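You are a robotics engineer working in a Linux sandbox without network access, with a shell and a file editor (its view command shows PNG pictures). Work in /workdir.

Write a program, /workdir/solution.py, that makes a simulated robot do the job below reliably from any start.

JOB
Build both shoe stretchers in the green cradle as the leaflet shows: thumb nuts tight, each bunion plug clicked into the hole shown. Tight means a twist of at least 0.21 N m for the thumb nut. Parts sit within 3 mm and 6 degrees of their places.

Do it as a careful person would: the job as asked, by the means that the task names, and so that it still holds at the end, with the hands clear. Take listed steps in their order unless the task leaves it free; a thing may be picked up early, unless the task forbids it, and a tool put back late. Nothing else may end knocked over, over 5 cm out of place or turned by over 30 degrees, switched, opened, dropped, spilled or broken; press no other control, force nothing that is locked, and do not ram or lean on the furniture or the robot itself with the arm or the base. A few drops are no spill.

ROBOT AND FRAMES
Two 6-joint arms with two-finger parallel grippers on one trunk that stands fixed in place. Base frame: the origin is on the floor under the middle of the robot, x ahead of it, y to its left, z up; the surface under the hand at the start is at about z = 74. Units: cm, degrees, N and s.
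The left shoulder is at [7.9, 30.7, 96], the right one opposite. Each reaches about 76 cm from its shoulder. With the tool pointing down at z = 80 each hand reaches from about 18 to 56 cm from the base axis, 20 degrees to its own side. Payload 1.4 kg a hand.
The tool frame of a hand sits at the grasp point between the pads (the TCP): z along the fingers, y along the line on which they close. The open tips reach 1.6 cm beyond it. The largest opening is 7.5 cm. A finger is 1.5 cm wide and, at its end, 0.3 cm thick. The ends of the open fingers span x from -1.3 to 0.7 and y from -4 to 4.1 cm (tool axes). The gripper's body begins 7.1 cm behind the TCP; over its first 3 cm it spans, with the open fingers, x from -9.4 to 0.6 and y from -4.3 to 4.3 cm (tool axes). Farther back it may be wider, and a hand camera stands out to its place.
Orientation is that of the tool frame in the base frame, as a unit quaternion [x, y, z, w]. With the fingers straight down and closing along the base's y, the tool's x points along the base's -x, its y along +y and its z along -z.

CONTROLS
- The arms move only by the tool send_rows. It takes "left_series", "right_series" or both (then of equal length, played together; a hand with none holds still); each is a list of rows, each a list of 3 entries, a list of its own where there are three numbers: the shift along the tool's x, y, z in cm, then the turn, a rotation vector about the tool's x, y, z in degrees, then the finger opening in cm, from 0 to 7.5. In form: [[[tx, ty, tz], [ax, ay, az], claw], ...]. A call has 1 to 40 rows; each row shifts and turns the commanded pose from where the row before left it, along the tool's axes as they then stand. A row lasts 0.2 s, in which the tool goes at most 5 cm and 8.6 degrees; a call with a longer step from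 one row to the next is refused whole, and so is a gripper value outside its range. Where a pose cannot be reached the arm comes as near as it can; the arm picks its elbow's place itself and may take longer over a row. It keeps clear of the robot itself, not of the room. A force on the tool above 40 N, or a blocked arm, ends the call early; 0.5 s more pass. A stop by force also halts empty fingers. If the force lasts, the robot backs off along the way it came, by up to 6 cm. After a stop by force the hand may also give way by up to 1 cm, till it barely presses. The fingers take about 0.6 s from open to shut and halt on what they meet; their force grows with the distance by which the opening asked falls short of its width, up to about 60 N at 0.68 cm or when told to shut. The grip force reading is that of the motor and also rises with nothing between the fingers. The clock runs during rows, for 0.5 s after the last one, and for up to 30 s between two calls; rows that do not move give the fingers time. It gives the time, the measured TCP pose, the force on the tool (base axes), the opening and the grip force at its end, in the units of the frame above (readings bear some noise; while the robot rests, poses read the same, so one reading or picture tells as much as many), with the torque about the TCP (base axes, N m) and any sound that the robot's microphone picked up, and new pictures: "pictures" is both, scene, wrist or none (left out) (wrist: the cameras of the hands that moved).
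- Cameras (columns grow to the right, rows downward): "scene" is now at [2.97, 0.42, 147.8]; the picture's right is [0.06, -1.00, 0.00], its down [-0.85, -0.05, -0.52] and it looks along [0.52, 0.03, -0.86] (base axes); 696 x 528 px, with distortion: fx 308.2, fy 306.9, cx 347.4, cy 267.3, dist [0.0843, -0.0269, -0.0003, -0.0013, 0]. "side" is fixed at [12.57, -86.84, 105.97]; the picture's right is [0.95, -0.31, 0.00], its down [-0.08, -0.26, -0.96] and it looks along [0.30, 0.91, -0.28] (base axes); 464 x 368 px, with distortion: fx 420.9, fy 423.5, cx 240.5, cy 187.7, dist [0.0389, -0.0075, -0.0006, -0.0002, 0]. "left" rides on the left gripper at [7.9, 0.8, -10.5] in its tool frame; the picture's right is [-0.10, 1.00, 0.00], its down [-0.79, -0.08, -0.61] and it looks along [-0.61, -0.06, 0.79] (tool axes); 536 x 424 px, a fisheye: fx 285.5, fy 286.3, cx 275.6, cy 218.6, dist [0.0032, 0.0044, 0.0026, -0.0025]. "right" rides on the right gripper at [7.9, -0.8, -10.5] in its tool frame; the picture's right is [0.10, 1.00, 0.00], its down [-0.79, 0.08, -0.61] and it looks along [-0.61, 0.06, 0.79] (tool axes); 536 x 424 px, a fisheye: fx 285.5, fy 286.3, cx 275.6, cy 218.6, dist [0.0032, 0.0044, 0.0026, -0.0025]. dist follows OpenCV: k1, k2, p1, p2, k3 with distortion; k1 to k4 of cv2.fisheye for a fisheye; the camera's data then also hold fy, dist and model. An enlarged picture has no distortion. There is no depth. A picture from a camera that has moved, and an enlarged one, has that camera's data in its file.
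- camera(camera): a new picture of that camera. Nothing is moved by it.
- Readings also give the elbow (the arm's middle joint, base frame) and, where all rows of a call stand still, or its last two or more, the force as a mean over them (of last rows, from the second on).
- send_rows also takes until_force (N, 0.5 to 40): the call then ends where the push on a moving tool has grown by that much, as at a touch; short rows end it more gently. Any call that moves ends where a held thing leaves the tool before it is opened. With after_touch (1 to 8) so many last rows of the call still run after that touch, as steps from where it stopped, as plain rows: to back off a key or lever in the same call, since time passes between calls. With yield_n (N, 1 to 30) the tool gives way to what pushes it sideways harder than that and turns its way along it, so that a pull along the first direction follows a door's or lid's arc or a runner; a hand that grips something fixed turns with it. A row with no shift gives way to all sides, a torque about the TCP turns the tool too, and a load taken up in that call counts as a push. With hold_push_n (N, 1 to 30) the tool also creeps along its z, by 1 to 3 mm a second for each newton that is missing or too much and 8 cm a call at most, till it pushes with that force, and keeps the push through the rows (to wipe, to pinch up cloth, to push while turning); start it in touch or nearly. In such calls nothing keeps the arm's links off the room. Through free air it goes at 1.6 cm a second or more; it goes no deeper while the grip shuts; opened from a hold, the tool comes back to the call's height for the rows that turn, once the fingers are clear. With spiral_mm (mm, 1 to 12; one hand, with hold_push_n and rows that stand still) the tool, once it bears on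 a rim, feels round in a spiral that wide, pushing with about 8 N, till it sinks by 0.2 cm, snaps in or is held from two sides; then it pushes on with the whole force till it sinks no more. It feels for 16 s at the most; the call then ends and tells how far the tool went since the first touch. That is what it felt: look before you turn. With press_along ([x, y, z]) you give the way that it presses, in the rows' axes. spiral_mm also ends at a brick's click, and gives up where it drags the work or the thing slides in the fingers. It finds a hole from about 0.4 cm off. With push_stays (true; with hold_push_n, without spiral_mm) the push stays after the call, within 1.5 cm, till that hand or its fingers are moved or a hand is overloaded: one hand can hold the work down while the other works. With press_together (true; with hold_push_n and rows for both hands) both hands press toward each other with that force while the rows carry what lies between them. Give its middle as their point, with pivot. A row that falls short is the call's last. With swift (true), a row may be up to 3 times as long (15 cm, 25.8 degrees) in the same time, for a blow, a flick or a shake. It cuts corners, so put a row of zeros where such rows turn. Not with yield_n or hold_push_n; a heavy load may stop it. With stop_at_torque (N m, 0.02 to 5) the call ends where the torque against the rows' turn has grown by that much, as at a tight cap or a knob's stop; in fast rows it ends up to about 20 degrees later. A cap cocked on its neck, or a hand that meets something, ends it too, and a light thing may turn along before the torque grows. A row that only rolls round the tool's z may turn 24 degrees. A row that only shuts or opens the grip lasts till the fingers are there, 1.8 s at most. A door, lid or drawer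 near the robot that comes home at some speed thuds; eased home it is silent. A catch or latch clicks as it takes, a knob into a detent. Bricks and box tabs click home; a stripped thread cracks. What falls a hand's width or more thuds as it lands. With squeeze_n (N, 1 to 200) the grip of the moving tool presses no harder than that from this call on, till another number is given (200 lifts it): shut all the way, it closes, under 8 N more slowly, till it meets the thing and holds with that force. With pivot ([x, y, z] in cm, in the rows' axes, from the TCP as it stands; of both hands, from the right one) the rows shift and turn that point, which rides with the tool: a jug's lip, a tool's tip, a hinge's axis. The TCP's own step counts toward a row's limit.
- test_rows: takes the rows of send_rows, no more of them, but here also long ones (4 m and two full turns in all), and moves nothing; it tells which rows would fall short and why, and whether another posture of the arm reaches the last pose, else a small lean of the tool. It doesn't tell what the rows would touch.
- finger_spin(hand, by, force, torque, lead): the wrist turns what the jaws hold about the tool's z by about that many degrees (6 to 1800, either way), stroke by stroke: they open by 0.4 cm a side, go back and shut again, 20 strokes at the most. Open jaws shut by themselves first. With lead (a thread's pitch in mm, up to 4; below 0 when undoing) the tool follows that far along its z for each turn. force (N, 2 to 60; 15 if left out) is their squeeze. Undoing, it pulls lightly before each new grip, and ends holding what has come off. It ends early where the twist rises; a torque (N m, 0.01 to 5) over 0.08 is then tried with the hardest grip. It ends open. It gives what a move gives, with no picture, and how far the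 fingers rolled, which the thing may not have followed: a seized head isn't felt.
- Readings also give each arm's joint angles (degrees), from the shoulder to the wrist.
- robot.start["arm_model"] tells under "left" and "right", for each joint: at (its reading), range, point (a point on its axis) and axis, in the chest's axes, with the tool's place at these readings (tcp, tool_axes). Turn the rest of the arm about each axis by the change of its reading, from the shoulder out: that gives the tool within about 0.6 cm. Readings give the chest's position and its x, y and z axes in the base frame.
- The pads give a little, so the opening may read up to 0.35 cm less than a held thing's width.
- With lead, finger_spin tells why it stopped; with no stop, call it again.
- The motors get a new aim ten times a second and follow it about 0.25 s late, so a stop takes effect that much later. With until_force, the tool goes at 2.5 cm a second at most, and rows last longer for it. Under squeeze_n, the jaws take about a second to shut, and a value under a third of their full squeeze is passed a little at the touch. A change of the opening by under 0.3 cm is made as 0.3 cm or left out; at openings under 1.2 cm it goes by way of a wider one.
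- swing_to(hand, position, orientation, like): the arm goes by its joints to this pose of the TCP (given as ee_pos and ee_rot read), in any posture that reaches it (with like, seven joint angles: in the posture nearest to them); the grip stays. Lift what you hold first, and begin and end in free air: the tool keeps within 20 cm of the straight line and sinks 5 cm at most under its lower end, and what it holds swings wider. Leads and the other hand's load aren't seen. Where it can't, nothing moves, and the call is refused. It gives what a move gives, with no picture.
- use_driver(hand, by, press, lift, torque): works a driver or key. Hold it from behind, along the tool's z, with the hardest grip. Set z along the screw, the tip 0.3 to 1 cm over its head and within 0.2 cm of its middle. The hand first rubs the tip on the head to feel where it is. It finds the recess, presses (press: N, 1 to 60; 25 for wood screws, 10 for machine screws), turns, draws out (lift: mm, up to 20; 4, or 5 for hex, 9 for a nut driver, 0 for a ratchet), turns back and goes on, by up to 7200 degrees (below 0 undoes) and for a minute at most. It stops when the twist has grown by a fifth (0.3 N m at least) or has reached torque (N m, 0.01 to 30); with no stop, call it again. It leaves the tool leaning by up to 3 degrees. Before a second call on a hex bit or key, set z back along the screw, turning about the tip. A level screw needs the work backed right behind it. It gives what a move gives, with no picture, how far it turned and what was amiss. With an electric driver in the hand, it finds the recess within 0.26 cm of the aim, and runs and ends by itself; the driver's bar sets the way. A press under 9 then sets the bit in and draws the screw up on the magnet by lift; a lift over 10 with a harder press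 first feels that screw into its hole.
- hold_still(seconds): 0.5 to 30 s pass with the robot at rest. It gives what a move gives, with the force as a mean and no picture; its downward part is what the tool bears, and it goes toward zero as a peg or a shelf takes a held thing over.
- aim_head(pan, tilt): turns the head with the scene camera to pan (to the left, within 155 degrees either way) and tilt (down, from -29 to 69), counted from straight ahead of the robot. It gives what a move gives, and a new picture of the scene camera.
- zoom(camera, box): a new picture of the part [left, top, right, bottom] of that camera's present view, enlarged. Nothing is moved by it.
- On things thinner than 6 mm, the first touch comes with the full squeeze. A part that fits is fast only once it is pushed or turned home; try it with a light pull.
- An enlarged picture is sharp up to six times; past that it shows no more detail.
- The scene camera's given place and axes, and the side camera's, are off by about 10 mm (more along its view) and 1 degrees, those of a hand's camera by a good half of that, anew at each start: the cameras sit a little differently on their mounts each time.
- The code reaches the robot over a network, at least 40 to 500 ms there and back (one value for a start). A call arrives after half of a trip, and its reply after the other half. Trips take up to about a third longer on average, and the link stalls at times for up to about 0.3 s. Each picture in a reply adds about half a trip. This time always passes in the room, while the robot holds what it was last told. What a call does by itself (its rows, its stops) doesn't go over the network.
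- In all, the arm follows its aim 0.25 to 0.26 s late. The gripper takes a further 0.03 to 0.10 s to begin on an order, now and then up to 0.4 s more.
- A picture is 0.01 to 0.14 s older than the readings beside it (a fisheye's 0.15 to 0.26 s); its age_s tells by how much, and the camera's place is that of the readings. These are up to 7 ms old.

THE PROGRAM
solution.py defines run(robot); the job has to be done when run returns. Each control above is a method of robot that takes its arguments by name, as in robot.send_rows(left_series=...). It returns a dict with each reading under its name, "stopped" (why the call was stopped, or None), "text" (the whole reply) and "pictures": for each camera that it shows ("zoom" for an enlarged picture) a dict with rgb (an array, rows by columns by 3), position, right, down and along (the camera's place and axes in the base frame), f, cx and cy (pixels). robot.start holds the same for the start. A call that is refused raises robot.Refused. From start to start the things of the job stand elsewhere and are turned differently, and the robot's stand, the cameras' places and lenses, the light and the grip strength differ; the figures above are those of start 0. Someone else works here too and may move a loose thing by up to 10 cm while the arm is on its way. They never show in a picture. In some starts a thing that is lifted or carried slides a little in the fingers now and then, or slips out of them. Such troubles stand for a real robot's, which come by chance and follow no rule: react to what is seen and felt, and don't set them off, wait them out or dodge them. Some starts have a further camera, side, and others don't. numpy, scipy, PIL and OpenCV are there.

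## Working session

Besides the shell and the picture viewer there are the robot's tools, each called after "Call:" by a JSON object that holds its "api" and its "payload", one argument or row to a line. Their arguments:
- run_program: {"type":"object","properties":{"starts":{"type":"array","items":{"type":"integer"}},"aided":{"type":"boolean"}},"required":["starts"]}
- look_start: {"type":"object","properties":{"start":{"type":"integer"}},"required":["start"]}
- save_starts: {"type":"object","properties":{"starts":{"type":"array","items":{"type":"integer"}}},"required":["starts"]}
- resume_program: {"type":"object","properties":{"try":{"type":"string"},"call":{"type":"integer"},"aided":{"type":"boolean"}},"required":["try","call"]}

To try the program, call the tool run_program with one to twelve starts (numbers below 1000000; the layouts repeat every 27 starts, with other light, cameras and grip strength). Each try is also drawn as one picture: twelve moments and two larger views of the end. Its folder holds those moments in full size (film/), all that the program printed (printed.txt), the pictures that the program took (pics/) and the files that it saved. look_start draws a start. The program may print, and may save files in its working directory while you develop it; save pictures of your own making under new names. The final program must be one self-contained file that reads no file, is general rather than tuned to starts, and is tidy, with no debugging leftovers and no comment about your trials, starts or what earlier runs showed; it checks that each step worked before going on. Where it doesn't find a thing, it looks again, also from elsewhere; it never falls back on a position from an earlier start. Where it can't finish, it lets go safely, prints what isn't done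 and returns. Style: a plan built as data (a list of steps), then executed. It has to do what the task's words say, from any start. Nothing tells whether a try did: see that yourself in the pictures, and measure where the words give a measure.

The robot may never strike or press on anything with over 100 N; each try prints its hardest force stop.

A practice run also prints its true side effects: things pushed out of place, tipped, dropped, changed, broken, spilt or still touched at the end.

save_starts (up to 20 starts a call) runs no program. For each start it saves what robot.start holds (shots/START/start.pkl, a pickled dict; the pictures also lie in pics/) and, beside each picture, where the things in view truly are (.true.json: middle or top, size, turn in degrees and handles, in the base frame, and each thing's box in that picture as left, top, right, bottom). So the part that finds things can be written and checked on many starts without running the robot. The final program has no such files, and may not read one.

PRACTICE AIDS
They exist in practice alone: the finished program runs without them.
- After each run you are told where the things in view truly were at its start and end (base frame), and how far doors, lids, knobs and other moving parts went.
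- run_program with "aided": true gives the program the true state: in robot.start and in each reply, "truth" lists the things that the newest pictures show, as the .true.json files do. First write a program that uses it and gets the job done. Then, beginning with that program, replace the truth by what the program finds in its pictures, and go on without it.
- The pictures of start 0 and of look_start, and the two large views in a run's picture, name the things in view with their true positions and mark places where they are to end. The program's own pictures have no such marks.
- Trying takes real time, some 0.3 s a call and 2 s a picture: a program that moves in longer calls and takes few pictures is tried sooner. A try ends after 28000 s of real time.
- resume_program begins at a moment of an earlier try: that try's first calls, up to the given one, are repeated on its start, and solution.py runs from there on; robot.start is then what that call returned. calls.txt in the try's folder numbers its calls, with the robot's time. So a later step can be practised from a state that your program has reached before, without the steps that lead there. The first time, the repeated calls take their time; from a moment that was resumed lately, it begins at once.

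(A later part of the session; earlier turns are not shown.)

```bash
cd /workdir && cat p/60_scene.py
```

```text
# ---------------------------------------------------------------------------------- the scene

TABLE_TOP = 74.                                         # in the robot's base frame
WORK_AREA = (-22.5, 34., -58., 48.)                     # where loose parts can lie
NEIGHBOURS = [((9.5, 60, -90, -50), 1.5), ((8, 60, -90, -75), 14.)]     # the things of the job next door
PLATFORM = ((-20, 16.8, -42, 42), 90.5)                 # under the shoulders, in the robot's base frame
GOOD_MATCH = 0.42
RESTING = doubt(0.03, 0, 0, 0.3)


class Part(Body):
    """A part that has been seen. It is loose, or held, or seated at its place in the job."""

    def __init__(self, kind, T, cov):
        super().__init__(kind.shape, T, cov)
        self.kind, self.seated, self.tried = kind, False, []
        self.grip = self.grasp = self.in_hand = self.origin = None

    @property
    def middle(self):
        return apply(self.T, self.shape.middle)

    @property
    def anchor(self):
        return apply(self.T, self.kind.anchor)

    def repeats(self, other, view):
        """Whether this part overlaps another, or is that one taken to be at another distance from the camera."""
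        eye = view.T[:3, 3]
        if self.kind.colour == other.kind.colour and np.linalg.norm(np.cross(other.anchor - eye, unit(self.anchor - eye))) < 1.1:
            return True
        return (other.shape.distance(apply(inverse(other.T) @ self.T, self.kind.hull)) < 0).mean() > 0.08

    def take_up(self, tool, grip):
        """Notes how the part comes to sit in the hand, whose pads centre and square it as they shut."""
        T = self.kind.nearest(inverse(tool) @ self.T, inverse(grip.tool))
        R = pointing(T[:3, :3] @ grip.tool[:3, 1], Y) @ T[:3, :3]
        self.grip, self.origin = grip, tool @ T
        self.grasp = self.in_hand = pose(R, apply(T, grip.middle) * (1, 0, 1) - R @ grip.middle)

    def play(self, tool, slide, twist):
        """The covariance of the held part's pose, if it can slide and twist so much between the pads."""
        A = carry(apply(self.T, self.grip.middle), self.T[:3, 3]) @ np.kron(np.eye(2), tool[:3, :3])
        return A @ np.diag(np.r_[slide, 0.05, slide, twist * DEG * np.array([0.6, 1, 0.6])] ** 2) @ A.T


def rectangle(x0, x1, y0, y1, z):
    return np.array([(x0, y0, z), (x1, y0, z), (x1, y1, z), (x0, y1, z)], float)


class Relief:
    """The height of whatever stands at each place, in several maps that are grown by a margin."""
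    MARGINS = (0., 0.12, 0.27, 0.45, 0.7, 1., 1.4)
    ORIGIN, SCALE = np.array([-62., -95.]), 10

    def __init__(self, pieces):
        self.maps = np.full((len(self.MARGINS), 1250, 1750), TABLE, np.float32)
        for piece in sorted(pieces, key=lambda piece: piece[:, 2].max()):
            rim = cv2.convexHull(np.round(self.cell(piece)[:, ::-1] * 8).astype(np.int32))
            for margin, layer in zip(self.MARGINS, self.maps):
                cv2.fillConvexPoly(layer, rim, float(piece[:, 2].max()), shift=3)
                if margin:
                    cv2.polylines(layer, [rim], True, float(piece[:, 2].max()), int(round(2 * margin * self.SCALE)), shift=3)

    def cell(self, points):
        return (points[..., :2] - self.ORIGIN) * self.SCALE

    def height(self, points, layer=0):
        cell = np.clip(self.cell(points) + 0.5, 0, np.array(self.maps.shape[1:]) - 1).astype(int)
        return self.maps[layer, cell[..., 0], cell[..., 1]]

    def crowding(self, tools, opening, side):
        """A cost for how close a hand comes to things at each of these poses; infinite where it touches."""
        points = hand(opening, side).astype(np.float32) @ np.swapaxes(tools[:, :3, :3], 1, 2).astype(np.float32)
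        points += tools[:, None, :3, 3]
        layer, above = np.array([3, 4, 6])[HAND_GRAIN], np.array([0.08, 0.3, 0.5])[HAND_GRAIN]
        cost, near = np.zeros(len(tools)), np.arange(len(tools))
        for less, price in enumerate((0.7, 3.2, 9, np.inf)):
            close = (points[..., 2] < self.height(points, layer - less) + above * (2.2 - 0.6 * less)).any(1)
            points, near = points[close], near[close]
            cost[near] = price
        return cost


def pieces_of(body):
    return [apply(body.T, piece) for piece in body.shape.pieces]


def board_tones(view):
    """The picture's tones, less those of the bare board in it."""
    if not hasattr(view, 'tones'):
        spots = np.array([(x, side * y, 0.) for x in range(-16, 17, 2) for y in range(14, 38, 2) for side in (1, -1)])
        spots = spots[view.inside(view.project(spots))]
        spots = spots[view.clear(spots, [])]
        view.tones = tones(view.rgb)
        view.tones -= np.median(sample(view.tones, view.project(spots)[None])[0], 0) if len(spots) > 8 else (0.15, 0.32, 5.)
    return view.tones


def coloured(view, colour):
    """Where in the picture a thing of this colour may be."""
    red, yellow, light = np.moveaxis(board_tones(view), 2, 0)
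    if colour == 'beech':
        edges = np.hypot(cv2.Sobel(light, -1, 1, 0), cv2.Sobel(light, -1, 0, 1)) > 0.3
        wood = (np.abs(red - 0.04) < 0.13) & (np.abs(yellow) < 0.22)
        size = max(3, int(3 * view.focal[0] / view.T[2, 3]))
        return cv2.blur((edges & wood).astype(np.float32), (size, size)) * cv2.blur(wood.astype(np.float32), (5, 5)) > 0.02
    return {'blue': (red < -0.4) & (yellow < -0.55), 'black': (light < -0.7) & (yellow < -0.12) & (np.abs(red + 0.14) < 0.2),
            'brass': (yellow > 0.25) & (red < 0.3), 'cedar': (red > 0.24) & (yellow < 0.4), 'paper': light > -0.3}[colour]


def edge_maps(view, materials, size):
    """For each material and each of twelve directions: how well an edge within size pixels suits."""
    F = board_tones(view)
    dx, dy = cv2.Sobel(F, -1, 1, 0) * 0.4, cv2.Sobel(F, -1, 0, 1) * 0.4
    maps = []
    for material in materials:
        weights = np.array(CONTRAST[material], np.float32)
        gx, gy = -dx @ weights[:3], -dy @ weights[:3]
        for a in np.arange(12) * np.pi / 6:
            c, s = np.float32(np.cos(a)), np.float32(np.sin(a))
            suit = c * gx + s * gy - 0.7 * np.abs(c * gy - s * gx)
            suit += weights[3] * (np.abs(c * dx[..., 2] + s * dy[..., 2]) - 0.7 * np.abs(c * dy[..., 2] - s * dx[..., 2]))
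            maps.append(cv2.blur(cv2.dilate(np.clip(suit - 0.05, 0, 0.5), np.ones((size, size))), (size, size)))
    return np.reshape(maps, (len(materials), 12, *F.shape[:2]))


def likely_poses(view, shape, anchor, rotations, seeds, spacing, count):
    """Of all these rotations with the anchor at any of the seeds, the few whose outline suits the picture best."""
    materials = sorted({*shape.material, 'crease'})
    size = int(1.5 * spacing * view.focal[0] / np.linalg.norm(seeds.mean(0) - view.T[:3, 3])) | 1
    maps, found = edge_maps(view, materials, size), []
    tiles = np.unique(np.floor(seeds[:, :2] / 14), axis=0, return_inverse=True)[1].ravel()
    for tile in range(tiles.max() + 1):
        here = seeds[tiles == tile]
        middle = here[np.argmin(np.linalg.norm(here - here.mean(0), axis=1))]
        for R in rotations:
            line = view.outline(Body(shape, pose(R, middle - R @ anchor)))
            if len(line.points) < 8:
                continue
            points, _, normals, kinds = [column[::len(line.points) // 90 + 1] for column in line]
            pixels = view.project(points - middle + here[:, None])
            inside = view.inside(pixels)
            u, v = np.moveaxis(np.where(inside[..., None], pixels + 0.5, 0).astype(int), 2, 0)
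            way = np.round(np.arctan2(normals[:, 1], normals[:, 0]) * 6 / np.pi).astype(int) % 12
            scores = (maps[np.searchsorted(materials, kinds), way, v, u] * inside).mean(1)
            found += [(scores[k], pose(R, here[k] - R @ anchor)) for k in np.argsort(-scores)[:4]]
    chosen = []
    for _, T in sorted(found, key=lambda item: -item[0]):
        gaps = [(np.linalg.norm(apply(T, anchor) - apply(U, anchor)), np.linalg.norm(T[:3, :3] - U[:3, :3])) for U in chosen]
        near = [turned for gap, turned in gaps if gap < 1.6]
        if len(near) < 3 and all(turned > 0.8 for turned in near):
            chosen.append(T)
            if len(chosen) == count:
                break
    return chosen


def silhouette_test(view, middle):
    """Learns the colours of a round part and its surroundings. Gives a test of how much of it a body covers."""
    patch = np.stack(np.meshgrid(*[np.linspace(-2.3, 2.3, 47)] * 2), -1)
    centre, scale = view.project(middle), view.focal[0] / np.linalg.norm(middle - view.T[:3, 3])
    F, r = tones(sample(view.rgb, centre + patch * scale)) * (1, 1, 0.45), np.linalg.norm(patch, axis=-1)
    own, other = [np.sort(np.linalg.norm(F[:, :, None] - F[where][::3], axis=-1), -1)[..., :4].mean(-1)
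                  for where in (r < 0.55, r > 2.)]
    likeness = np.clip(2 * (other - own) / (other + own + 0.02), -1, 1)

    def cover(body):
        mask = np.zeros((188, 188), np.uint8)
        for piece in pieces_of(body):
            corners = (view.project(piece) - centre) / scale * 40 + 93.5
            cv2.fillConvexPoly(mask, cv2.convexHull(np.round(corners * 8).astype(np.int32)), 255, shift=3)
        return (cv2.resize(mask, (47, 47), interpolation=cv2.INTER_AREA) * likeness).sum() / 25500
    return cover


class Scene:
    """What is known of the bench and of the parts on it."""

    def __init__(self, to_bench):
        self.bench, self.leaflet, self.parts = Body(BENCH, np.eye(4)), None, []
        self.ground = Relief(pieces_of(self.bench))
        self.fixed = pieces_of(self.bench) + [rectangle(*box, top) for box, top in NEIGHBOURS]
        self.fixed.append(apply(to_bench, rectangle(*PLATFORM[0], PLATFORM[1])))

    def bodies(self):
        return [self.bench, *self.parts]

    def relief(self, without=None):
        sheet = [apply(self.leaflet.T, rectangle(x, x + 1, -21.2, 21.2, 0.4)) for x in range(30)] if self.leaflet else []
        return Relief(self.fixed + sheet + [piece for part in self.parts if part is not without for piece in pieces_of(part)])

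    def find_leaflet(self, view):
        seeds = np.array([(x, y, TABLE) for x in np.arange(18, 34, 1.) for y in np.arange(-22, 22, 1.)])
        rotations = turn(np.arange(-16, 17, 2)[:, None] * DEG * Z) @ turn(-63.5 * DEG * Y)
        sheets = [Body(LEAFLET, T, doubt(0.6, 0.1, 0.7, 2)) for T in likely_poses(view, LEAFLET, np.zeros(3), rotations, seeds, 1., 4)]
        for sheet in sheets:
            align([view], [sheet])
        self.leaflet = max(sheets, key=lambda sheet: sheet.match)

    def others(self, part):
        return [body for body in self.bodies() if body is not part]

    def lay(self, part, views):
        """Sets a part flat on the ground if the pictures bear that out, which makes its pose surer."""
        kind, R = part.kind, part.T[:3, :3]
        if kind.round:
            return self.orient(part, views)
        up = max((rest[2] for rest in kind.rests), key=lambda up: up @ R[2])
        flat = pointing(R @ up) @ R
        floor = self.ground.height(part.middle)
        trial = Part(kind, pose(flat, part.middle - flat @ kind.shape.middle), doubt(0.1, 0.01, 0.2, 4))
        trial.T[2, 3] = floor + kind.height(flat)
        corners = apply(trial.T, kind.hull)
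        if (R @ up)[2] > np.cos(25 * DEG) and (corners[:, 2] - self.ground.height(corners)).min() > -0.3:
            align(views, [trial], self.others(part))
            if trial.match > part.match - 0.025:
                part.T, part.cov, part.match = trial.T, trial.cov, trial.match

    def orient(self, part, views):
        """Works out which way a round part points, trying how it can rest on the ground or lean on something.

        Returns by how much the answer beats the best one that differs from it.
        """
        kind, middle, others = part.kind, part.anchor, self.others(part)
        ring = middle + rectangle(-0.7, 0.7, -0.7, 0.7, 0.2)
        views = [view for view in views if view.inside(view.project(ring)).all() and view.clear(ring, others[1:]).all()]
        views = sorted(views, key=lambda view: -np.linalg.norm(middle - view.T[:3, 3]) / view.focal[0])[-4:]
        tests, ranked = [silhouette_test(view, middle) for view in views], []

        def gap(T):
            corners = apply(T, kind.shape.corners)
            return (corners[:, 2] - self.ground.height(corners)).min()

        def fit(trial):
            scores = []
            for view, cover in zip(views, tests):
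                trial.cov = trial.cov + doubt(0.13, 0, 0, 0)
                align([view], [trial], others)
                scores.append((trial.match, cover(trial)))
            trial.match, covered = np.mean(scores, 0)
            return trial.match + 0.4 * covered - np.clip(0.6 * abs(gap(trial.T)) - 0.1, 0, 0.25)

        leaning = [pointing(np.array(up)) for up in tilts(20, 55, 90, 125, 160)]
        for k, rest in enumerate(kind.rests + leaning if views else []):
            resting, trials = k < len(kind.rests), []
            for R in spins(360 if abs(rest[2, 2]) > 0.999 else 30) @ rest:
                T = pose(R, middle - R @ kind.anchor)
                if not resting:
                    trials.append(Part(kind, T, doubt(0.2, 0.2, 12, 12)))
                elif abs(gap(T)) < 0.6:
                    trials.append(Part(kind, shift(0, 0, -gap(T)) @ T, doubt(0.2, 0.02, 1, 15)))
            trials.sort(key=lambda trial: -sum(cover(trial) for cover in tests))
            ranked += [(fit(trial) + 0.1 * resting + 0.04 * (k == 0), trial) for trial in trials[:12 if resting else 2]]
        if not ranked:
            return 0
        score, best = max(ranked, key=lambda item: item[0])
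        part.T, part.cov, part.match, part.shown = best.T, best.cov, best.match, best.shown
        return score - max([other for other, trial in ranked if trial.T[:3, 2] @ best.T[:3, 2] < 0.9], default=0)

    def candidates(self, kind, view, views, unusual):
        """Parts of this kind that show in the view and are not known yet, each fitted to all the views."""
        mask, spacing = coloured(view, kind.colour), 0.35 if kind.round else 0.7
        x0, x1, y0, y1 = WORK_AREA
        grid = np.stack(np.meshgrid(np.arange(x0, x1, spacing), np.arange(y0, y1, spacing), 0.), -1).reshape(-1, 3)
        rests = kind.rests if kind.round else kind.rests[1:] if unusual else kind.rests[:1]
        hiders = [Body(b.shape, b.T, grow=0.25) for b in self.parts + [self.leaflet] if b]
        anchor_height = np.mean([kind.height(R) + R[2] @ kind.anchor for R in rests])
        seeds = grid + (self.ground.height(grid) + anchor_height)[:, None] * Z
        pixels = view.project(seeds)
        inside = view.inside(pixels)
        seeds, (u, v) = seeds[inside], np.round(pixels[inside]).astype(int).T
        seeds = seeds[cv2.erode(mask.astype(np.uint8), np.ones((3, 3)))[v, u] > 0]
        seeds = seeds[view.clear(seeds, hiders)]
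        if len(seeds) < 3:
            return []
        yaws = spins(30 if kind.round else 5 if kind is SPINDLE else 10)
        rotations = [yaw @ R for R in rests for yaw in (yaws[:1] if kind.round and abs(R[2, 2]) > 0.99 else yaws)]
        found = []
        for T in likely_poses(view, kind.shape, kind.anchor, rotations, seeds, spacing, 12 if kind.round else 6):
            part = Part(kind, T, doubt(0.3, 0.3, 14, 14) if kind.round else doubt(0.5, 0.25, 3, 4))
            prior = part.cov
            align([view], [part], self.bodies())
            if part.match > 0.7 * GOOD_MATCH:
                part.cov = prior
                align(views, [part], self.bodies())
                found.append(part)
        return [part for part in found if part.match > (GOOD_MATCH if kind is SPINDLE else 0.55) and part.shown > 15 * kind.shape.radius ** 0.7]

    def forget(self, views):
        """Strikes out the loose parts that are no longer where they were, and returns them."""
        gone = []
        for part in [part for part in self.parts if not part.seated]:
            trial = Part(part.kind, part.T, doubt(0.15, 0.1, 1, 1))
            align(views, [trial], self.others(part))
            if trial.shown > 15 * part.shape.radius ** 0.7 and trial.match < 0.8 * GOOD_MATCH:
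                gone.append(part)
        self.parts = [part for part in self.parts if part not in gone]
        return gone

    def find(self, wanted, views, unusual=False, fresh=None):
        """Adds parts that the fresh views show, till there are as many of each kind as wanted says."""
        def lacks(kind):
            return sum(part.kind is kind for part in self.parts) < wanted[kind]

        for view in fresh or views:
            for colour in ('cedar', 'blue', 'brass', 'black', 'beech'):
                found = [part for kind in wanted if kind.colour == colour and lacks(kind) and not (unusual and kind.round)
                         for part in self.candidates(kind, view, views, unusual)]
                for part in sorted(found, key=lambda part: -part.match - 0.02 * part.shape.radius):
                    if lacks(part.kind) and not any(part.repeats(other, view) for other in self.parts):
                        self.lay(part, views)
                        self.parts.append(part)
        return [kind for kind in wanted if lacks(kind)]
```

```bash
cd /workdir && cat p/70_plan.py p/80_job.py
```

```text
# ---------------------------------------------------------------------------------- planning

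HOVER = 4.5
MOST_LEAN = 66          # degrees
RELEASE = 0.55          # how much wider than a part the fingers open at its place
ASIDES = ((0., 0.), (0.4, 2.), (-0.4, 2.), (0.85, 7.), (-0.85, 7.))
Leg = namedtuple('Leg', 'arm grip start aside goal final price')


def strain(arm, tools):
    """A cost for how awkward these tool poses are for the arm; infinite out of reach."""
    slack = np.minimum(*[arm.chain.slack(arm.rough_joints(shift(0, 0, up) @ tools)) for up in (0, HOVER + 1)])
    lean = np.arccos(np.clip(-tools[..., 2, 2], -1, 1)) / DEG
    askew = np.abs(np.arcsin(np.clip(tools[..., 2, 1], -1, 1))) / DEG
    cost = (np.maximum(0, 60 - slack) / 12) ** 2 + (lean / 42) ** 2 + (askew / 12) ** 2
    return np.where((slack > 12) & (lean < MOST_LEAN) & (askew < 32), cost, np.inf)


def blindness(arm, tools, relief):
    """A cost for how poorly the hand's camera sees what lies at the fingertips: at a flat slant, or not at all."""
    eyes, tips = tools[:, :3] @ arm.camera[:, 3], tools[:, :3] @ np.r_[FINGERTIPS, 1]
    way = tips[:, None] + (eyes - tips)[:, None] * np.linspace(0.2, 1, 12)[:, None]
    slant = np.arccos(unit(eyes - tips)[:, 2]) / DEG
    return (np.maximum(0, slant - 50) / 22) ** 2 + 4 * (way[..., 2] < relief.height(way, 4) + 0.5).any(1)


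def handling(arm, kind, poses, relief, openings, care, asides=((0., 0.),), tolls=0):
    """For each grip, the least cost of holding the part at one of these poses, that pose, and how far aside to aim.

    Where a finger has no room, the hand may aim aside at a price: the part then gives way as the fingers shut.
    """
    tools = poses[:, None] @ kind.tools
    base = strain(arm, tools) + [g.cost for g in kind.grips] + tolls
    some = np.isfinite(base)
    base[some] += care * blindness(arm, tools[some], relief)
    cost, aim, openings = np.full(base.shape, np.inf), np.zeros(base.shape), np.broadcast_to(openings, base.shape)
    for aside, price in asides:
        some, new = base + price < np.minimum(cost, cost.min() + 25), np.full(base.shape, np.inf)
        new[some] = base[some] + price + relief.crowding(tools[some] @ shift(0, aside, 0), openings[some], arm.side)
        aim, cost = np.where(new < cost, aside, aim), np.minimum(new, cost)
    best = cost.argmin(0)
    return cost.min(0), poses[best], aim[best, np.arange(len(best))]


def picking(arm, part, relief):
    """What handling tells for taking a part up from where it lies.

    A round part that is hard to get at may be taken askew, at a price: it swings round as the fingers shut.
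    """
    kind, pivot = part.kind, shift(*part.anchor)
    widths, openings = np.array([(g.width, g.opening) for g in kind.grips]).T
    for roll, yaw, enough in ((0, 0, 12), (0, 45, 30), (30, 45, 0)):
        skews = np.array([(a, 0, b) for a in range(-roll, roll + 1, 15) for b in range(-yaw, yaw + 1, 15)])
        poses = (pivot @ pose(turn(skews * DEG)) @ inverse(pivot))[:, None] @ kind.alike(part.T)
        tolls = np.repeat(np.linalg.norm(skews, axis=1), poses.shape[1])[:, None] / (2.5 * widths)
        found = handling(arm, kind, np.concatenate(poses), relief, openings, 0.3, ASIDES[:3 + 2 * kind.round], tolls)
        if not kind.round or found[0].min() < enough or np.linalg.norm(part.anchor - arm.chain.points[1]) > 77:
            break
    return found


def stages(kind, relief):
    """Poses at which a part can be put down on free flat ground, and a cost for each."""
    spots = np.array([(x, side * y, 0.) for x in np.arange(-13.5, 14, 3) for y in np.arange(1.5, 37, 3) for side in (1, -1)])
    found = []
    for rest in kind.stages:
        for R in spins(360 if kind.round and rest[2, 2] > 0.99 else 15) @ rest:
            poses = pose(R, spots - R @ kind.shape.middle)
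            floor = relief.height(spots)
            poses[:, 2, 3] = floor + kind.height(R)
            under = kind.hull @ R.T + poses[:, None, :3, 3]
            free = (relief.height(under, -1) < floor[:, None] + 0.02).all(1) & (relief.height(under) > floor[:, None] - 0.02).all(1)
            found.append(poses[free & (floor < DECK) & ((floor < 0.02) | (not kind.round))])
    poses = np.concatenate(found)
    edge = np.minimum(17.8 - np.abs(poses[:, 0, 3]), 10)
    return poses, 4 + 0.1 * (10 - edge)


def plan(arms, part, goals, relief):
    """The first leg of the cheapest way to get a part to one of the goals, put down at most twice between."""
    kind = part.kind
    widths, openings = np.array([(g.width, g.opening) for g in kind.grips]).T
    first, starts, aims = map(np.array, zip(*[picking(arm, part, relief) for arm in arms]))
    last, ends, _ = map(np.array, zip(*[handling(arm, kind, goals, relief, widths + RELEASE, 1.) for arm in arms]))
    for a, g in part.tried:
        first[a, g] += 3
    if not np.isfinite(first).any() or not np.isfinite(last).any():
        raise Trouble(f'neither hand can {"place" if np.isfinite(first).any() else "get at"} the {kind.name}')
    a, g = np.unravel_index(np.argmin(first + last), first.shape)
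    price = (first + last)[a, g]
    direct = Leg(arms[a], g, starts[a, g], aims[a, g], ends[a, g], True, price)
    if price < first.min() + last.min() + 6:
        return direct

    poses, tolls = stages(kind, relief)
    step = 360 if not kind.round else 30 if kind is NUT else 180
    variants = np.array([kind.alike(T, step) for T in poses])
    extra = np.array([g.cost for g in kind.grips])
    cost, place = np.full((len(poses), *first.shape), np.inf), np.zeros((len(poses), *first.shape), int)
    for rest in np.unique(np.round(poses[:, 2, :3], 2), axis=0):
        some = np.flatnonzero(np.abs(poses[:, 2, :3] - rest).max(1) < 0.02)
        for v in range(variants.shape[1]):
            tools = variants[some[0], v] @ kind.tools
            lowest = (hand(3) @ tools[:, 2, :3].T + tools[:, 2, 3]).min(0) - poses[some[0], 2, 3]
            usable = (np.abs(tools[:, 2, 1]) < 0.2) & (-tools[:, 2, 2] > np.cos(MOST_LEAN * DEG))
            grips = np.flatnonzero(usable & (lowest + kind.height(poses[some[0], :3, :3]) > 0.08))
            for a, arm in enumerate(arms):
                near = some[poses[some, 1, 3] * arm.side > -24]
                cells = np.ix_(near, [a], grips)
                new = (strain(arm, variants[near, v][:, None] @ kind.tools[grips]) + extra[grips])[:, None]
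                place[cells], cost[cells] = np.where(new < cost[cells], v, place[cells]), np.minimum(new, cost[cells])
    checked = np.zeros(len(poses), bool)
    while True:
        arrive, leave = (cost + first).min((1, 2)) + tolls, (cost + last).min((1, 2))
        via = (cost + (cost + (leave + tolls)[:, None, None]).min(0)).min((1, 2))
        back = (cost + (cost + arrive[:, None, None]).min(0)).min((1, 2)) + tolls + leave
        total = arrive + np.minimum(leave, via)
        best = np.argmin(total)
        if total[best] >= price:
            if np.isfinite(price):
                return direct
            raise Trouble(f'found no way to bring the {kind.name} to its place')
        needed = [best] + [np.argmin(back)] * int(via[best] < leave[best])
        if checked[needed].all():
            a, g = np.unravel_index(np.argmin(cost[best] + first), first.shape)
            return Leg(arms[a], g, starts[a, g], aims[a, g], variants[best, place[best, a, g]], False, total[best])
        order = np.argsort(np.minimum(total, back))
        for s in {*needed, *order[~checked[order]][:25]} - {*np.flatnonzero(checked)}:
            a, g = np.nonzero(np.isfinite(cost[s]))
            cost[s, a, g] += relief.crowding(variants[s, place[s, a, g]] @ kind.tools[g], openings[g], 1 - 2 * a)
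            checked[s] = True


def next_aim(aims, landings, sight):
    """Where to aim after these misses: at the likeliest spot not yet landed on, less the drift of the landings.

    A place is known least well along the camera's line of sight.
    """
    spots = np.stack(np.meshgrid(*[np.linspace(-0.4, 0.4, 41)] * 2), -1).reshape(-1, 2)
    odds = np.exp(-((spots ** 2).sum(1) - 0.65 * (spots @ unit(sight[:2])) ** 2) / 0.025)
    for landing in landings:
        odds *= 1 - 0.85 * np.exp(-((spots - landing) ** 2).sum(1) / 0.028)
    return spots[np.argmax(odds)] - (np.sum(landings, 0) - np.sum(aims, 0)) / (len(aims) + 1)


def longest_run(arm, tools, relief):
    """Of a ring of tool poses, the most in a row that the arm can follow."""
    q = arm.rough_joints(shift(0, 0, 0.5) @ tools)
    ends = np.minimum(q - arm.chain.limits[:, 0], arm.chain.limits[:, 1] - q).min(-1)
    free = (ends > 12 * DEG) & (arm.chain.slack(q) > 25) & (relief.crowding(shift(0, 0, 0.3) @ tools, 4.2, arm.side) < 5)
    order = np.roll(np.arange(len(tools)), -np.argmin(free))
    runs = np.split(order, np.flatnonzero(~free[order]))
    return max((run[free[run]] for run in runs), key=len)


def route(arm, goal, relief, claw):
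    """Joint angles that take the hand, with what it holds, over everything to the goal's joint angles."""
    points = np.vstack(hand([claw, arm.width], arm.side))
    if arm.held:
        points = np.vstack([points, apply(arm.held.in_hand, arm.held.kind.hull)])
    chain, ends = arm.chain, [arm.q, goal]
    tools = [arm.model(q, arm.play)[0] for q in ends]

    def raised(T, up):
        q = np.clip(arm.rough_joints(shift(0, 0, up) @ T), chain.limits[:, 0] + 4 * DEG, chain.limits[:, 1] - 4 * DEG)
        q[2] = max(q[2], chain.zero[2] + 36 * DEG)
        return q

    def gap(q):
        world = apply(arm.model(q, arm.play)[0], points)
        return (world[:, 2] - relief.height(world, -1)).min()

    def steps(a, b):
        A, B = chain.forward(a)[0], chain.forward(b)[0]
        count = int(max(np.linalg.norm(A[:3, 3] - B[:3, 3]) / 3.5, np.abs(a - b).max() / (6.5 * DEG))) + 1
        return [a + (b - a) * k / count for k in range(1, count + 1)]

    middle = (ends[0] + ends[1]) / 2
    home = np.r_[middle[0], 22 * DEG, 88 * DEG, 58 * DEG, 90 * DEG, middle[5]]
    for detour in ([], [home]):
        for height in (0, 4, 6.5, 9, 11.5, 14, 18, 23):
            tops = [raised(T, height - T[2, 3]) if height > T[2, 3] + 0.5 else q for T, q in zip(tools, ends)]
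            stops = [tops[0], *detour, tops[1]]
            across = [q for a, b in zip(stops, stops[1:]) for q in steps(a, b)]
            if all(gap(q) > min(1.5, gap(tops[0]) - 0.1, gap(tops[1]) - 0.1) and gap(q) > 0.6 for q in across):
                up = steps(ends[0], tops[0]) + tops[:1] if tops[0] is not ends[0] else []
                down = tops[1:] + steps(tops[1], ends[1]) if tops[1] is not ends[1] else []
                return up + across + down
    raise Trouble(f'found no free way for the {arm.name} hand')


def viewpoint(arm, target, distance, relief, slant=0, earlier=()):
    """The easiest tool pose, and its cost, from which the hand's camera sees the target at about this slant.

    It looks across the lines of sight of earlier views.
    """
    R = (spins(15)[:, None] @ turn(np.arange(-30, 50, 10)[:, None] * DEG * -Y) @ DOWN).reshape(-1, 3, 3)
    sight = arm.camera[:3, :3] @ unit(np.array([0, -0.2, 1]))
    tools, rays = pose(R, target - R @ (arm.camera[:3, 3] + distance * sight)), R @ sight
    cost = strain(arm, tools) + relief.crowding(shift(0, 0, -2) @ tools, 7.5, arm.side)
    cost += ((np.arccos(-rays[:, 2]) / DEG - slant) / (15 if slant else 33)) ** 2
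    for view in earlier:
        before = unit(target - view.T[:3, 3])
        cost += 10 * np.exp(5 * (rays @ before - 1)) + 5 * (rays[:, :2] @ before[:2]) ** 2
    way = target + rays[:, None] * np.arange(-8, -1.9, 0.5)[:, None]
    cost += 10 * (way[..., 2] < relief.height(way, 3)).any(1)
    return tools[np.argmin(cost)], cost.min()


# ---------------------------------------------------------------------------------- looking

class Workshop:
    """The robot at the bench: it finds the parts, and moves its hands among them."""

    def __init__(self, robot, wanted):
        self.robot, self.wanted, self.arms = robot, wanted, [Arm(robot, 'left'), Arm(robot, 'right')]
        self.scene, self.head, self.parked, self.close_views = None, None, set(), []

    def park(self, arm):
        """Takes a hand out of the way, beside the bench."""
        if arm not in self.parked:
            goal = arm.chain.solve(arm.to_bench @ pose(DOWN, (24, 54 * arm.side, 98)))
            arm.reset()
            if self.scene:
                arm.follow(route(arm, goal, self.scene.relief(arm.held), arm.claw))
            else:
                arm.follow(np.linspace(arm.q, goal, 12)[1:])
            self.parked.add(arm)

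    def travel(self, arm, T, claw=None):
        """Brings a hand to a pose, over everything in between."""
        self.park(next(other for other in self.arms if other is not arm))
        self.parked.discard(arm)
        claw = arm.claw if claw is None else claw
        arm.reset()
        arm.follow(route(arm, arm.joints(T), self.scene.relief(arm.held), arm.width if arm.held else claw), claw)

    def lift(self, arm, height=HOVER):
        """Raises a hand straight up, as far as it reaches."""
        path = []
        for up in np.linspace(0, height, int(height / 0.8) + 2)[1:]:
            T = shift(0, 0, up) @ arm.tool()
            if arm.chain.slack(arm.rough_joints(T)) < 8:
                break
            path.append(arm.joints(T))
        if path:
            arm.follow(path, free=False)

    def find_bench(self):
        """Finds the green cradle with the head's camera, which sets the bench frame."""
        grid = np.stack(np.meshgrid(np.arange(15, 95, 0.5), np.arange(-60, 60, 0.5), TABLE_TOP - TABLE + DECK), -1)[:, :, 0]
        for pan in (5, 30, -20):
            picture = self.robot.aim_head(pan=pan, tilt=56)['pictures']['scene']
            view = View(picture)
            pixels = view.project(grid)
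            F, inside = sample(tones(view.rgb), pixels), view.inside(pixels)
            red, yellow, _ = np.moveaxis(F - np.median(F[inside], 0), 2, 0)
            green = cv2.morphologyEx(((red < -0.17) & (yellow > -0.2) & inside).astype(np.uint8), cv2.MORPH_OPEN, np.ones((5, 5)))
            _, labels = cv2.connectedComponents(green)
            spots = grid[labels == 1 + np.argmax(np.bincount(labels.ravel(), minlength=2)[1:])]
            if not 550 < len(spots) / 4 < 950:
                continue
            middle, _, angle = cv2.minAreaRect(spots[:, :2].astype(np.float32))
            to_bench = inverse(pose(turn(((angle + 45) % 90 - 45) * DEG * Z), (*middle, TABLE_TOP - TABLE)))
            view, bench = View(picture, to_bench), Body(BENCH, np.eye(4))
            align([view], [bench], eye=Body(None, view.T, doubt(1.2, 1.2, 1, 1.5)))
            if bench.match > 0.3:
                self.scene, self.head = Scene(to_bench), view
                self.scene.find_leaflet(view)
                for arm in self.arms:
                    arm.refer_to(to_bench)
                return
        raise Trouble('the green cradle is not in sight')

    def head_views(self):
        """Enlarged pictures of both halves of the bench."""
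        for arm in self.arms:
            self.park(arm)
        (x0, x1, y0, y1), views = WORK_AREA, []
        for area in ((x0, x1, -3, y1), (x0, x1, y0, 3)):
            box = self.head.box(rectangle(*area, 0))
            views.append(View(self.robot.zoom(camera='scene', box=box)['pictures']['zoom']))
            views[-1].T = self.head.T
        align([self.head, *views], [self.scene.bench], self.scene.parts, Body(None, self.head.T, doubt(0.4, 0.4, 0.4, 0.4)))
        return views

    def look(self, arm, view=None):
        """Corrects the poses of the tool, of what it holds and of all other parts in a picture from the hand."""
        view = view or arm.picture()
        eye, held = Body(None, arm.tool(), arm.tool_cov()), arm.held
        if held:
            held.T, held.cov = eye.T @ held.grasp, held.play(eye.T, 0.08, 1.5)
        shown = [part for part in self.scene.parts if view.inside(view.project(apply(part.T, part.kind.hull))).any()]
        for part in self.scene.parts:
            part.match, part.shown = 0., 0
        for part in shown:
            part.cov = part.cov + RESTING
        align([view], [self.scene.bench, *shown], [self.scene.leaflet], eye, held)
        arm.learn(eye.T, eye.cov)
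        self.close_views = [] if held else [view]
        if held:
            outward = eye.T[:3, 2] - Z
            outward = np.r_[unit(outward - eye.T[:3, 1] * (outward @ eye.T[:3, 1])), 0, 0, 0]
            slid = Part(held.kind, held.T, held.play(eye.T, 0.06 if held.kind.round else 0.3, 6) + 0.16 * np.outer(outward, outward))
            align([view], [slid], self.scene.others(held))
            if slid.match > held.match + 0.07:
                held.T, held.match = slid.T, slid.match
                held.grasp = held.kind.nearest(inverse(eye.T) @ slid.T, held.grasp)
            held.in_hand = held.kind.nearest(inverse(eye.T) @ held.T, held.grasp)
        return view

    def view_of(self, target, distance, slant=0, earlier=(), arms=None, claw=7.5):
        """Takes the better placed hand to where its camera sees the target, from farther off if need be.

        Returns that arm, if there is one.
        """
        relief, target, options = self.scene.relief(), np.array(target, float), []
        for arm in arms or self.arms:
            for farther in (0, 5, 10, 16):
                T, cost = viewpoint(arm, target, distance + farther, relief, slant, earlier)
                options.append((cost + farther + 1.5 * (arm in self.parked), T, arm))
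        cost, T, arm = min(options, key=lambda option: option[0])
        if np.isfinite(cost):
            self.travel(arm, T, claw)
            return arm

    def survey(self):
        """Finds the bench and the parts, and lets each arm learn where its hand truly is."""
        for arm in self.arms:
            self.park(arm)
        self.find_bench()
        views = self.head_views()
        self.scene.find({kind: count for kind, count in self.wanted.items() if not kind.round}, views)
        for arm in self.arms:
            for x, y, distance, claw in ((-3, 16, 34, 7.5), (6, 32, 30, 2.), (-8, 36, 28, 4.)):
                if self.view_of((x, y * arm.side, 0), distance, arms=[arm], claw=claw):
                    view = arm.picture()
                    arm.find_mount(view)
                    views.append(self.look(arm, view))
        self.scene.find(self.wanted, views)
        for arm in self.arms[::-1]:
            self.feel_fingertips(arm)

    def feel_fingertips(self, arm):
        """Touches a free spot of the bench lightly, which tells how far the fingers truly reach."""
        relief, R = self.scene.relief(), spins(30) @ DOWN
        spots = np.array([(x, y * arm.side, 0.) for x in np.arange(-13, 4, 2) for y in np.arange(3, 36, 2)])
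        spots[:, 2] = self.scene.ground.height(spots)
        spots = spots[(relief.height(spots, -1) == spots[:, 2]) & (spots[:, 2] < DECK)]
        spots[:, 2] = np.where(spots[:, 2] > 1, DECK, 0)
        tools = pose(R, spots[:, None] - R @ FINGERTIPS).reshape(-1, 4, 4)
        cost = strain(arm, tools) + relief.crowding(shift(0, 0, 0.4) @ tools, 1.5, arm.side) + 0.2 * np.hypot(*tools[:, :2, 3].T)
        T = tools[np.argmin(cost)]
        self.travel(arm, shift(0, 0, 3) @ T, 0)
        self.look(arm)
        arm.move(shift(0, 0, 1.1) @ T, step=0.5)
        self.look(arm)
        arm.sink(arm.tool()[2, 3] - T[2, 3] + 0.6, FINGERTIPS)
        self.look(arm)
        arm.lengthen(np.clip(arm.tool()[2, 3] - T[2, 3], -0.2, 0.7))
        self.lift(arm)

    def search(self, kind):
        """Looks over the whole bench anew, and then from close by, till no part of this kind is missing."""
        views = self.head_views()
        self.scene.forget(views)
        if kind not in self.scene.find(self.wanted, views):
            return
        for unusual in (False, True):
            for x, y in ((0, -36), (0, 34), (12, 18), (12, -18), (-10, -18), (-10, 18), (0, 0), (20, -40), (20, 36)):
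                if kind not in self.scene.find(self.wanted, views, unusual, views[-1:] if len(views) > 2 else views):
                    return
                arm = self.view_of((x, y, 0), 28, 30 * unusual)
                if arm:
                    views.append(self.look(arm))
            views = views[:2]

    def examine(self, part):
        """Looks closely at a round part from several sides, till it is clear which way it points."""
        views = []
        for _ in range(4):
            arm = self.view_of(part.anchor, 19, 50, views)
            if not arm:
                break
            part.cov = doubt(0.25, 0.1, 5, 5)
            views.append(arm.picture(self.look(arm).box(part.anchor + rectangle(-2, 2, -2, 2, 0))))
            if len(views) > 1 and self.scene.orient(part, views) > 0.08:
                break
        self.confirm(part)
        return views

    def confirm(self, part):
        """Gives a part up for lost if the last picture does not show it where it was."""
        if part.shown and part.match < 0.8 * GOOD_MATCH:
            self.scene.parts.remove(part)
            raise Trouble(f'the {part.kind.name} is not where it was')
```

```bash
cd /workdir && cat p/90_build.py; nproc; ls runs | tail
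```

```text
# ---------------------------------------------------------------------------------- building

Step = namedtuple('Step', 'name kind base place fixing')
SNUG, TIGHT = 0.13, 0.3             # N m
PUSHES = (10, 16, 22, 26)           # N
GENTLE = 4                          # N: a first squeeze that does not flick a round part away


class Builder(Workshop):
    """Carries out steps, each of which brings one part to its place and fixes it there."""

    def __init__(self, robot, steps):
        super().__init__(robot, Counter(step.kind for step in steps))
        self.steps, self.placed, self.done = steps, {}, set()

    def goal(self, step):
        return self.placed[step.base].T @ step.place if step.base else step.place

    def offsets(self, step, part):
        """How far the part's seats are from their places: the most sideways and the most upward."""
        miss = apply(part.T, part.kind.seats) - apply(self.goal(step), part.kind.seats)
        return np.hypot(miss[:, 0], miss[:, 1]).max(), miss[:, 2].max()

    def choose(self, step):
        """The loose part that is best for this step, looked for anew if need be."""
        def loose():
            return [part for part in self.scene.parts if part.kind is step.kind and not part.seated]

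        def price(part):
            effort = min(picking(arm, part, self.scene.relief(part))[0].min() for arm in self.arms)
            distance = np.linalg.norm(part.middle - self.goal(step)[:3, 3])
            return 0 if self.offsets(step, part)[0] < 0.5 else effort + 0.2 * distance

        if sum(part.kind is step.kind for part in self.scene.parts) < self.wanted[step.kind]:
            self.search(step.kind)
        if not loose():
            raise Trouble(f'found no {step.kind.name}')
        return min(loose(), key=price) if len(loose()) > 1 else loose()[0]

    def pick(self, part, leg):
        """Takes a part up, after looking at it from right above."""
        arm, kind, grip = leg.arm, part.kind, part.kind.grips[leg.grip]
        tool = inverse(kind.nearest(part.T, leg.start)) @ leg.start @ grip.tool @ shift(0, leg.aside, 0)

        def over(height):
            return shift(0, 0, height) @ kind.nearest(part.T, leg.start) @ tool

        part.tried.append((self.arms.index(arm), leg.grip))
        self.travel(arm, over(HOVER), grip.opening)
        for height in (2.2, 0):
            part.cov = part.cov + doubt(0.1, 0.02, 0.4, 1.5)
            view = self.look(arm)
            self.confirm(part)
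            gone = self.scene.forget([view]) if height else []
            if gone:
                self.scene.find(self.wanted, [view])
                crowding = self.scene.relief(part).crowding(over(0.3)[None], grip.opening, arm.side)
                if np.isinf(crowding) or part in gone or not all(other.kind.round for other in gone):
                    raise Trouble('a part has been moved')
            arm.move(over(height), step=0.8, free=height > 0)
        leeways = [0.25, 0.25, 0.3, 0.4, 0.5] if not kind.round else [0.15, 0.15, 0.2, 0.3, 0.4] if grip.width > 1 else [0.12] * 14
        for within in leeways:
            self.look(arm)
            if np.linalg.norm(between(arm.tool(), over(0))[:3]) < within:
                break
            arm.move(over(0), free=False)
        else:
            raise Trouble(f'the hand does not get to the {kind.name}')
        if kind.round:
            arm.grip(0, GENTLE, 8)
        arm.grip(0, kind.squeeze, 6)
        part.take_up(arm.tool(), grip)
        arm.held = part
        if not grip.width - 0.45 < arm.width < grip.width + 0.3:
            self.let_go(arm)
            raise Trouble(f'the fingers missed the {kind.name}')
        self.lift(arm)
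        self.look(arm)

    def let_go(self, arm, opening=None):
        """Opens the fingers, lifts the hand and looks at how the part has come to rest."""
        part, arm.held = arm.held, None
        part.T, part.cov = arm.tool() @ part.in_hand, doubt(0.2, 0.3, 3, 3)
        arm.grip(opening or part.grip.opening, wait=3)
        self.lift(arm)
        return self.look(arm)

    def put_down(self, arm, goal):
        """Sets the held part down on free ground."""
        part = arm.held
        self.travel(arm, shift(0, 0, 2.5) @ goal @ inverse(part.in_hand))
        self.look(arm)
        arm.move(shift(0, 0, -0.15) @ goal @ inverse(part.in_hand), step=0.5, free=False)
        view = self.let_go(arm)
        part.tried = []
        self.confirm(part)
        self.scene.lay(part, [view])

    def insert(self, step, arm, planned):
        """Lowers the held part onto its seats, trying afresh until they engage."""
        part, kind, aims, landings = arm.held, step.kind, [np.zeros(2)], []

        def over(height, aim=(0, 0)):
            return shift(*aim, height) @ kind.nearest(self.goal(step), planned) @ inverse(part.in_hand)

        def engaged():
            for body in self.placed.values():
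                body.cov = body.cov + doubt(0.05, 0, 0, 0.3)
            self.look(arm)
            landings.append((apply(part.T, kind.seats) - apply(self.goal(step), kind.seats))[0, :2])
            aside, up = self.offsets(step, part)
            return up < kind.gap - 0.25 and aside < 0.4

        self.travel(arm, over(kind.gap + 2))
        for _ in range(12):
            self.look(arm)
            arm.move(over(kind.gap + 0.7, aims[-1]), step=0.4)
            for _ in range(2):
                self.look(arm)
                seats = apply(part.in_hand, kind.seats)
                arm.settle(over(kind.gap, aims[-1]), seats, 0.45)
            height = (apply(arm.tool(), seats) - apply(self.goal(step), kind.seats))[:, 2].mean()
            arm.sink(height - kind.gap + 1.1, seats.mean(0))
            if engaged():
                break
            self.lift(arm, 1.6)
            aims.append(next_aim(aims, landings, arm.tool()[:3, :3] @ (FINGERTIPS - arm.camera[:3, 3])))
        else:
            raise Trouble(f'the {kind.name} does not go in')
        if not step.fixing and kind.gap > 1:
            relief = self.scene.relief(part)
            lowest = [up for up in (0, 0.3) if relief.crowding(over(up)[None], part.grip.width + RELEASE, arm.side) < 5]
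            arm.move(over(min(lowest, default=kind.slide), landings[-1]), step=0.5, free=False)
        else:
            arm.push(4, seats.mean(0))

    def bring(self, step):
        """Brings a part to its place, by way of free ground if it must change hands or be turned over."""
        for _ in range(6):
            part = self.choose(step)
            if part.kind.round:
                self.examine(part)
            if self.in_place(step, part):
                return self.accept(step, part)
            self.done.discard(step.name)
            goals = step.kind.alike(shift(0, 0, step.kind.slide) @ self.goal(step))
            leg = plan(self.arms, part, goals, self.scene.relief(part))
            self.pick(part, leg)
            if leg.final:
                break
            self.put_down(leg.arm, leg.goal)
        else:
            raise Trouble(f'the {step.kind.name} does not come to lie right')
        arm, snaps = leg.arm, leg.arm.snaps
        self.insert(step, arm, leg.goal)
        if step.fixing == 'press':
            for force in PUSHES[:3]:
                if arm.snaps > snaps or arm.push(force, apply(part.in_hand, part.kind.seats[0])):
                    break
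            if arm.snaps > snaps:
                self.done.add(step.name)
        self.let_go(arm, part.grip.width + RELEASE)
        self.confirm(part)
        self.accept(step, part)

    def in_place(self, step, part):
        aside, up = self.offsets(step, part)
        if step.fixing == 'press' and step.name in self.done:
            return aside < 0.55 and up < 0.45
        loose = 0 if step.name in self.done or not step.fixing else part.kind.slide + 0.15
        return aside < 0.3 and up < 0.3 + loose and part.T[2, 2] > np.cos((12 if part.kind.round else 5) * DEG)

    def accept(self, step, part):
        """Books a part as seated if the last picture shows it so."""
        if not self.in_place(step, part):
            raise Trouble(f'the {part.kind.name} has not come to its place')
        height = part.T[2, 3] if step.fixing == 'screw' else self.goal(step)[2, 3]
        part.T = pose(pointing(part.T[:3, 2]) @ part.T[:3, :3], (*part.T[:2, 3], height))
        part.cov, part.seated, self.placed[step.name] = doubt(0.05, 0, 0, 0.5), True, part
        self.scene.ground = Relief([piece for body in (self.scene.bench, *self.placed.values()) for piece in pieces_of(body)])
        if not step.fixing:
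            self.done.add(step.name)

    def stroke(self, arm, tools, squeeze, feel=0, idle=0.):
        """Grips a nut and turns it through these tool poses, so many of them one by one to feel it.

        The pads slip before the thread can strip. Returns the most twist that was felt beyond the idle reading.
        """
        start, twist = shift(0, 0, 0.15) @ tools[0], -idle
        for _ in range(2):
            if np.linalg.norm(between(arm.tool(), start)[:3]) > 0.15:
                arm.move(start, step=0.6, free=False)
        arm.grip(0, squeeze, 5)
        if abs(arm.width - 2.7) > 0.35:
            raise Trouble('the fingers missed the thumb nut')
        for piece in np.split(tools[1:], range(1, feel + 1)):
            if len(piece) and twist < (TIGHT if len(piece) == 1 else SNUG):
                arm.follow([arm.joints(T) for T in piece], free=False)
                twist = max(twist, arm.reply[arm.name + '_wrist_torque'][2] - idle)
        arm.grip(4.2, wait=2)
        return twist

    def screw(self, step):
        """Runs a nut down its stud stroke by stroke, till it has twice held more than the twist asked for."""
        nut = self.placed[step.name]

        def ring(up, rotations):
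            return pose(rotations, nut.T[:3, 3] + up * Z - rotations @ (0.15, 0, 1.15))

        def swing(to):
            here = np.argmin(np.linalg.norm(turns - arm.tool()[:3, :3], axis=(1, 2)))
            arm.follow([arm.joints(T) for T in ring(0.45, turns[here::to])], free=False)

        relief, options = self.scene.relief(nut), []
        for arm in self.arms:
            for lean in (0, 12, 24):
                R = spins(6)[::-1] @ turn(-lean * DEG * Y) @ DOWN
                R = R[longest_run(arm, ring(0, R), relief)]
                options.append((min(len(R), 34) - 0.5 * lean + (arm not in self.parked), arm, R))
        _, arm, turns = max(options, key=lambda option: option[0])
        if len(turns) < 7:
            raise Trouble('neither hand can turn the thumb nut')
        self.travel(arm, ring(2.5, turns[0]), 4.2)
        squeeze, idle, twist, held = 40, [0.1], 0, 0
        for _ in range(10 + 600 // len(turns)):
            nut.cov = doubt(0.03, 0.3, 0, 1)
            self.look(arm)
            up, snug = self.offsets(step, nut)[1], twist > SNUG
            twist = self.stroke(arm, ring(-0.05, turns), squeeze, 6 * (snug or up < 0.12), np.median(idle))
            held = held + 1 if twist > TIGHT else held * (twist > SNUG)
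            if held == 2 and up < 0.25:
                self.lift(arm)
                self.done.add(step.name)
                return
            if held == 2:
                swing(1)
                held, twist = 0, self.stroke(arm, ring(0.05, turns[::-1]), 60)
            elif snug and SNUG < twist <= TIGHT:
                squeeze = min(squeeze + 10, 60)
            elif up > 0.2:
                idle.append(twist + np.median(idle))
            swing(-1)
        raise Trouble('the thumb nut does not come tight')

    def press(self, step):
        """Presses a plug with the shut fingertips, harder and harder till it snaps home."""
        plug = self.placed[step.name]
        leans = np.arange(-30, 65, 5)
        R = (spins(10)[:, None] @ turn(leans[:, None] * DEG * -Y) @ DOWN).reshape(-1, 3, 3)
        tips = FINGERTIPS + 0.55 * np.clip(-R[:, 2, :1] / 0.2, -1, 1) * X
        tools = pose(R, apply(plug.T, 1.45 * Z) - (R @ tips[..., None])[..., 0])
        relief, pressed = self.scene.relief(plug), shift(0, 0, -0.3) @ tools
        costs = np.array([strain(arm, tools) + relief.crowding(pressed, 0, arm.side) + 4 * (1 + R[:, 2, 2]) for arm in self.arms])
        if not np.isfinite(costs).any():
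            raise Trouble(f'neither hand can press the {step.kind.name}')
        a, k = np.unravel_index(np.argmin(costs), costs.shape)
        arm, tip, snaps = self.arms[a], tips[k], self.arms[a].snaps

        def over(height):
            return pose(R[k], apply(plug.T, (1.45 + height) * Z) - R[k] @ tip)

        def pressing():
            return arm.snaps == snaps and np.linalg.norm(apply(arm.tool(), tip) - apply(over(0), tip)) < 0.5

        self.travel(arm, over(2.5), 0)
        self.look(arm)
        arm.move(over(0.7), step=0.5)
        self.look(arm)
        arm.settle(over(0), tip[None], 0.45)
        arm.sink(apply(arm.tool(), tip)[2] - apply(over(0), tip)[2] + 0.5, tip)
        for force in PUSHES:
            if pressing() and arm.push(force, tip):
                break
        if pressing():
            arm.bear(PUSHES[-1])
        self.lift(arm)
        self.look(arm)
        if arm.snaps == snaps:
            raise Trouble(f'the {step.kind.name} has not snapped in')
        self.done.add(step.name)

    def recover(self):
        """After a mishap: puts back what is still held, takes the hands away and looks at the bench afresh."""
        for arm in self.arms:
            if arm in self.parked:
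                continue
            arm.reset()
            part = arm.held
            if part:
                arm.grip(0, part.kind.squeeze, 4)
                if abs(arm.width - part.grip.width) > 0.5:
                    self.scene.parts.remove(part)
                    arm.held = None
            if not arm.held and arm.width > 0.3:
                arm.grip(arm.width + RELEASE * (arm.claw == 0), wait=3)
            self.lift(arm)
            if arm.held:
                self.put_down(arm, part.origin)
        if self.scene:
            views = self.head_views()
            self.scene.forget(views)
            self.scene.find(self.wanted, views + self.close_views)

    def attempt(self, name, action, tries=8):
        """Does a thing, and starts on it anew after each mishap. Tells whether it was done in the end."""
        for tried in range(tries):
            try:
                if tried:
                    self.recover()
                action()
                return True
            except (Trouble, self.robot.Refused, ValueError, IndexError) as trouble:
                self.report(name, trouble)
        return False

    def report(self, name, trouble):
        print(f'{name}: {trouble}')

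    def do(self, step):
        """Carries out what is left to do of one step."""
        if step.name not in self.placed:
            self.bring(step)
        if step.name not in self.done:
            getattr(self, step.fixing)(step)

    def inspect(self):
        """Looks the work over from several sides, and strikes out the steps whose part no view shows in place."""
        views, doubtful = [], list(self.steps)
        for x, y in ((0, 0), (8, 6), (8, -6), (-8, 0)):
            arm = self.view_of((x, y, 4), 24, 35, views) if doubtful else None
            if arm:
                for part in self.placed.values():
                    part.cov = part.cov + doubt(0.08, 0.05, 0.3, 0.5)
                views.append(self.look(arm))
                doubtful = [step for step in doubtful for part in [self.placed[step.name]]
                            if part.match < 0.8 * GOOD_MATCH or not self.in_place(step, part)]
        self.done -= {step.name for step in doubtful}

    def withdraw(self):
        """Takes both hands, empty, away from the work."""
        if any(arm.held for arm in self.arms):
            self.recover()
        for arm in self.arms:
            self.park(arm)


def leaflet_steps():
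    """The job as the leaflet shows it, in its order. Each place is given in the frame of the part under it."""
    lanes = {'beech': LANE, 'cedar': -LANE}
    steps = [Step(f'{wood} spindle', SPINDLE, None, shift(0, y, DECK), None) for wood, y in lanes.items()]
    steps += [Step(kind.name, kind, f'{wood} spindle', shift(8.64, 2.6 * side, 0.6), None) for (wood, side), kind in TOES.items()]
    steps += [Step(kind.name, kind, f'{wood} spindle', shift(-9.4, 0, 2.2), None) for wood, kind in HEELS.items()]
    steps += [Step(f'{wood} thumb nut', NUT, f'{wood} spindle', shift(-9.4, 0, 5.9), 'screw') for wood in lanes]
    for kind, wood, side, hole in ((SMALL_PLUG, 'beech', 1, 4), (SMALL_PLUG, 'cedar', 1, 4), (SMALL_PLUG, 'beech', -1, 0),
                                   (SMALL_PLUG, 'cedar', -1, 0), (LARGE_PLUG, 'beech', 1, 2), (LARGE_PLUG, 'cedar', -1, 2),
                                   (LARGE_PLUG, 'cedar', 1, 0)):
        toe, (x, z) = TOES[wood, side].name, TOE_HOLES[hole]
        steps.append(Step(f'{kind.name} in the {toe}', kind, toe, shift(x, -HOLE_LINE * side, z), 'press'))
    return steps


def run(robot):
    steps = leaflet_steps()
    builder = Builder(robot, steps)
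    if builder.attempt('survey', builder.survey, 3):
        for step in steps:
            if not builder.attempt(step.name, partial(builder.do, step)) and step.name not in builder.placed:
                break
        else:
            builder.attempt('inspection', builder.inspect, 2)
    builder.attempt('withdrawal', builder.withdraw, 3)
    missing = [step.name for step in steps if step.name not in builder.done]
    print('Not done: ' + '; '.join(missing) if missing else 'Both shoe stretchers are built.')
2
036_start12
036_start16
037_start12
038_start12
039_start0
039_start13
039_start14
039_start16
040_start16
041_start16
```

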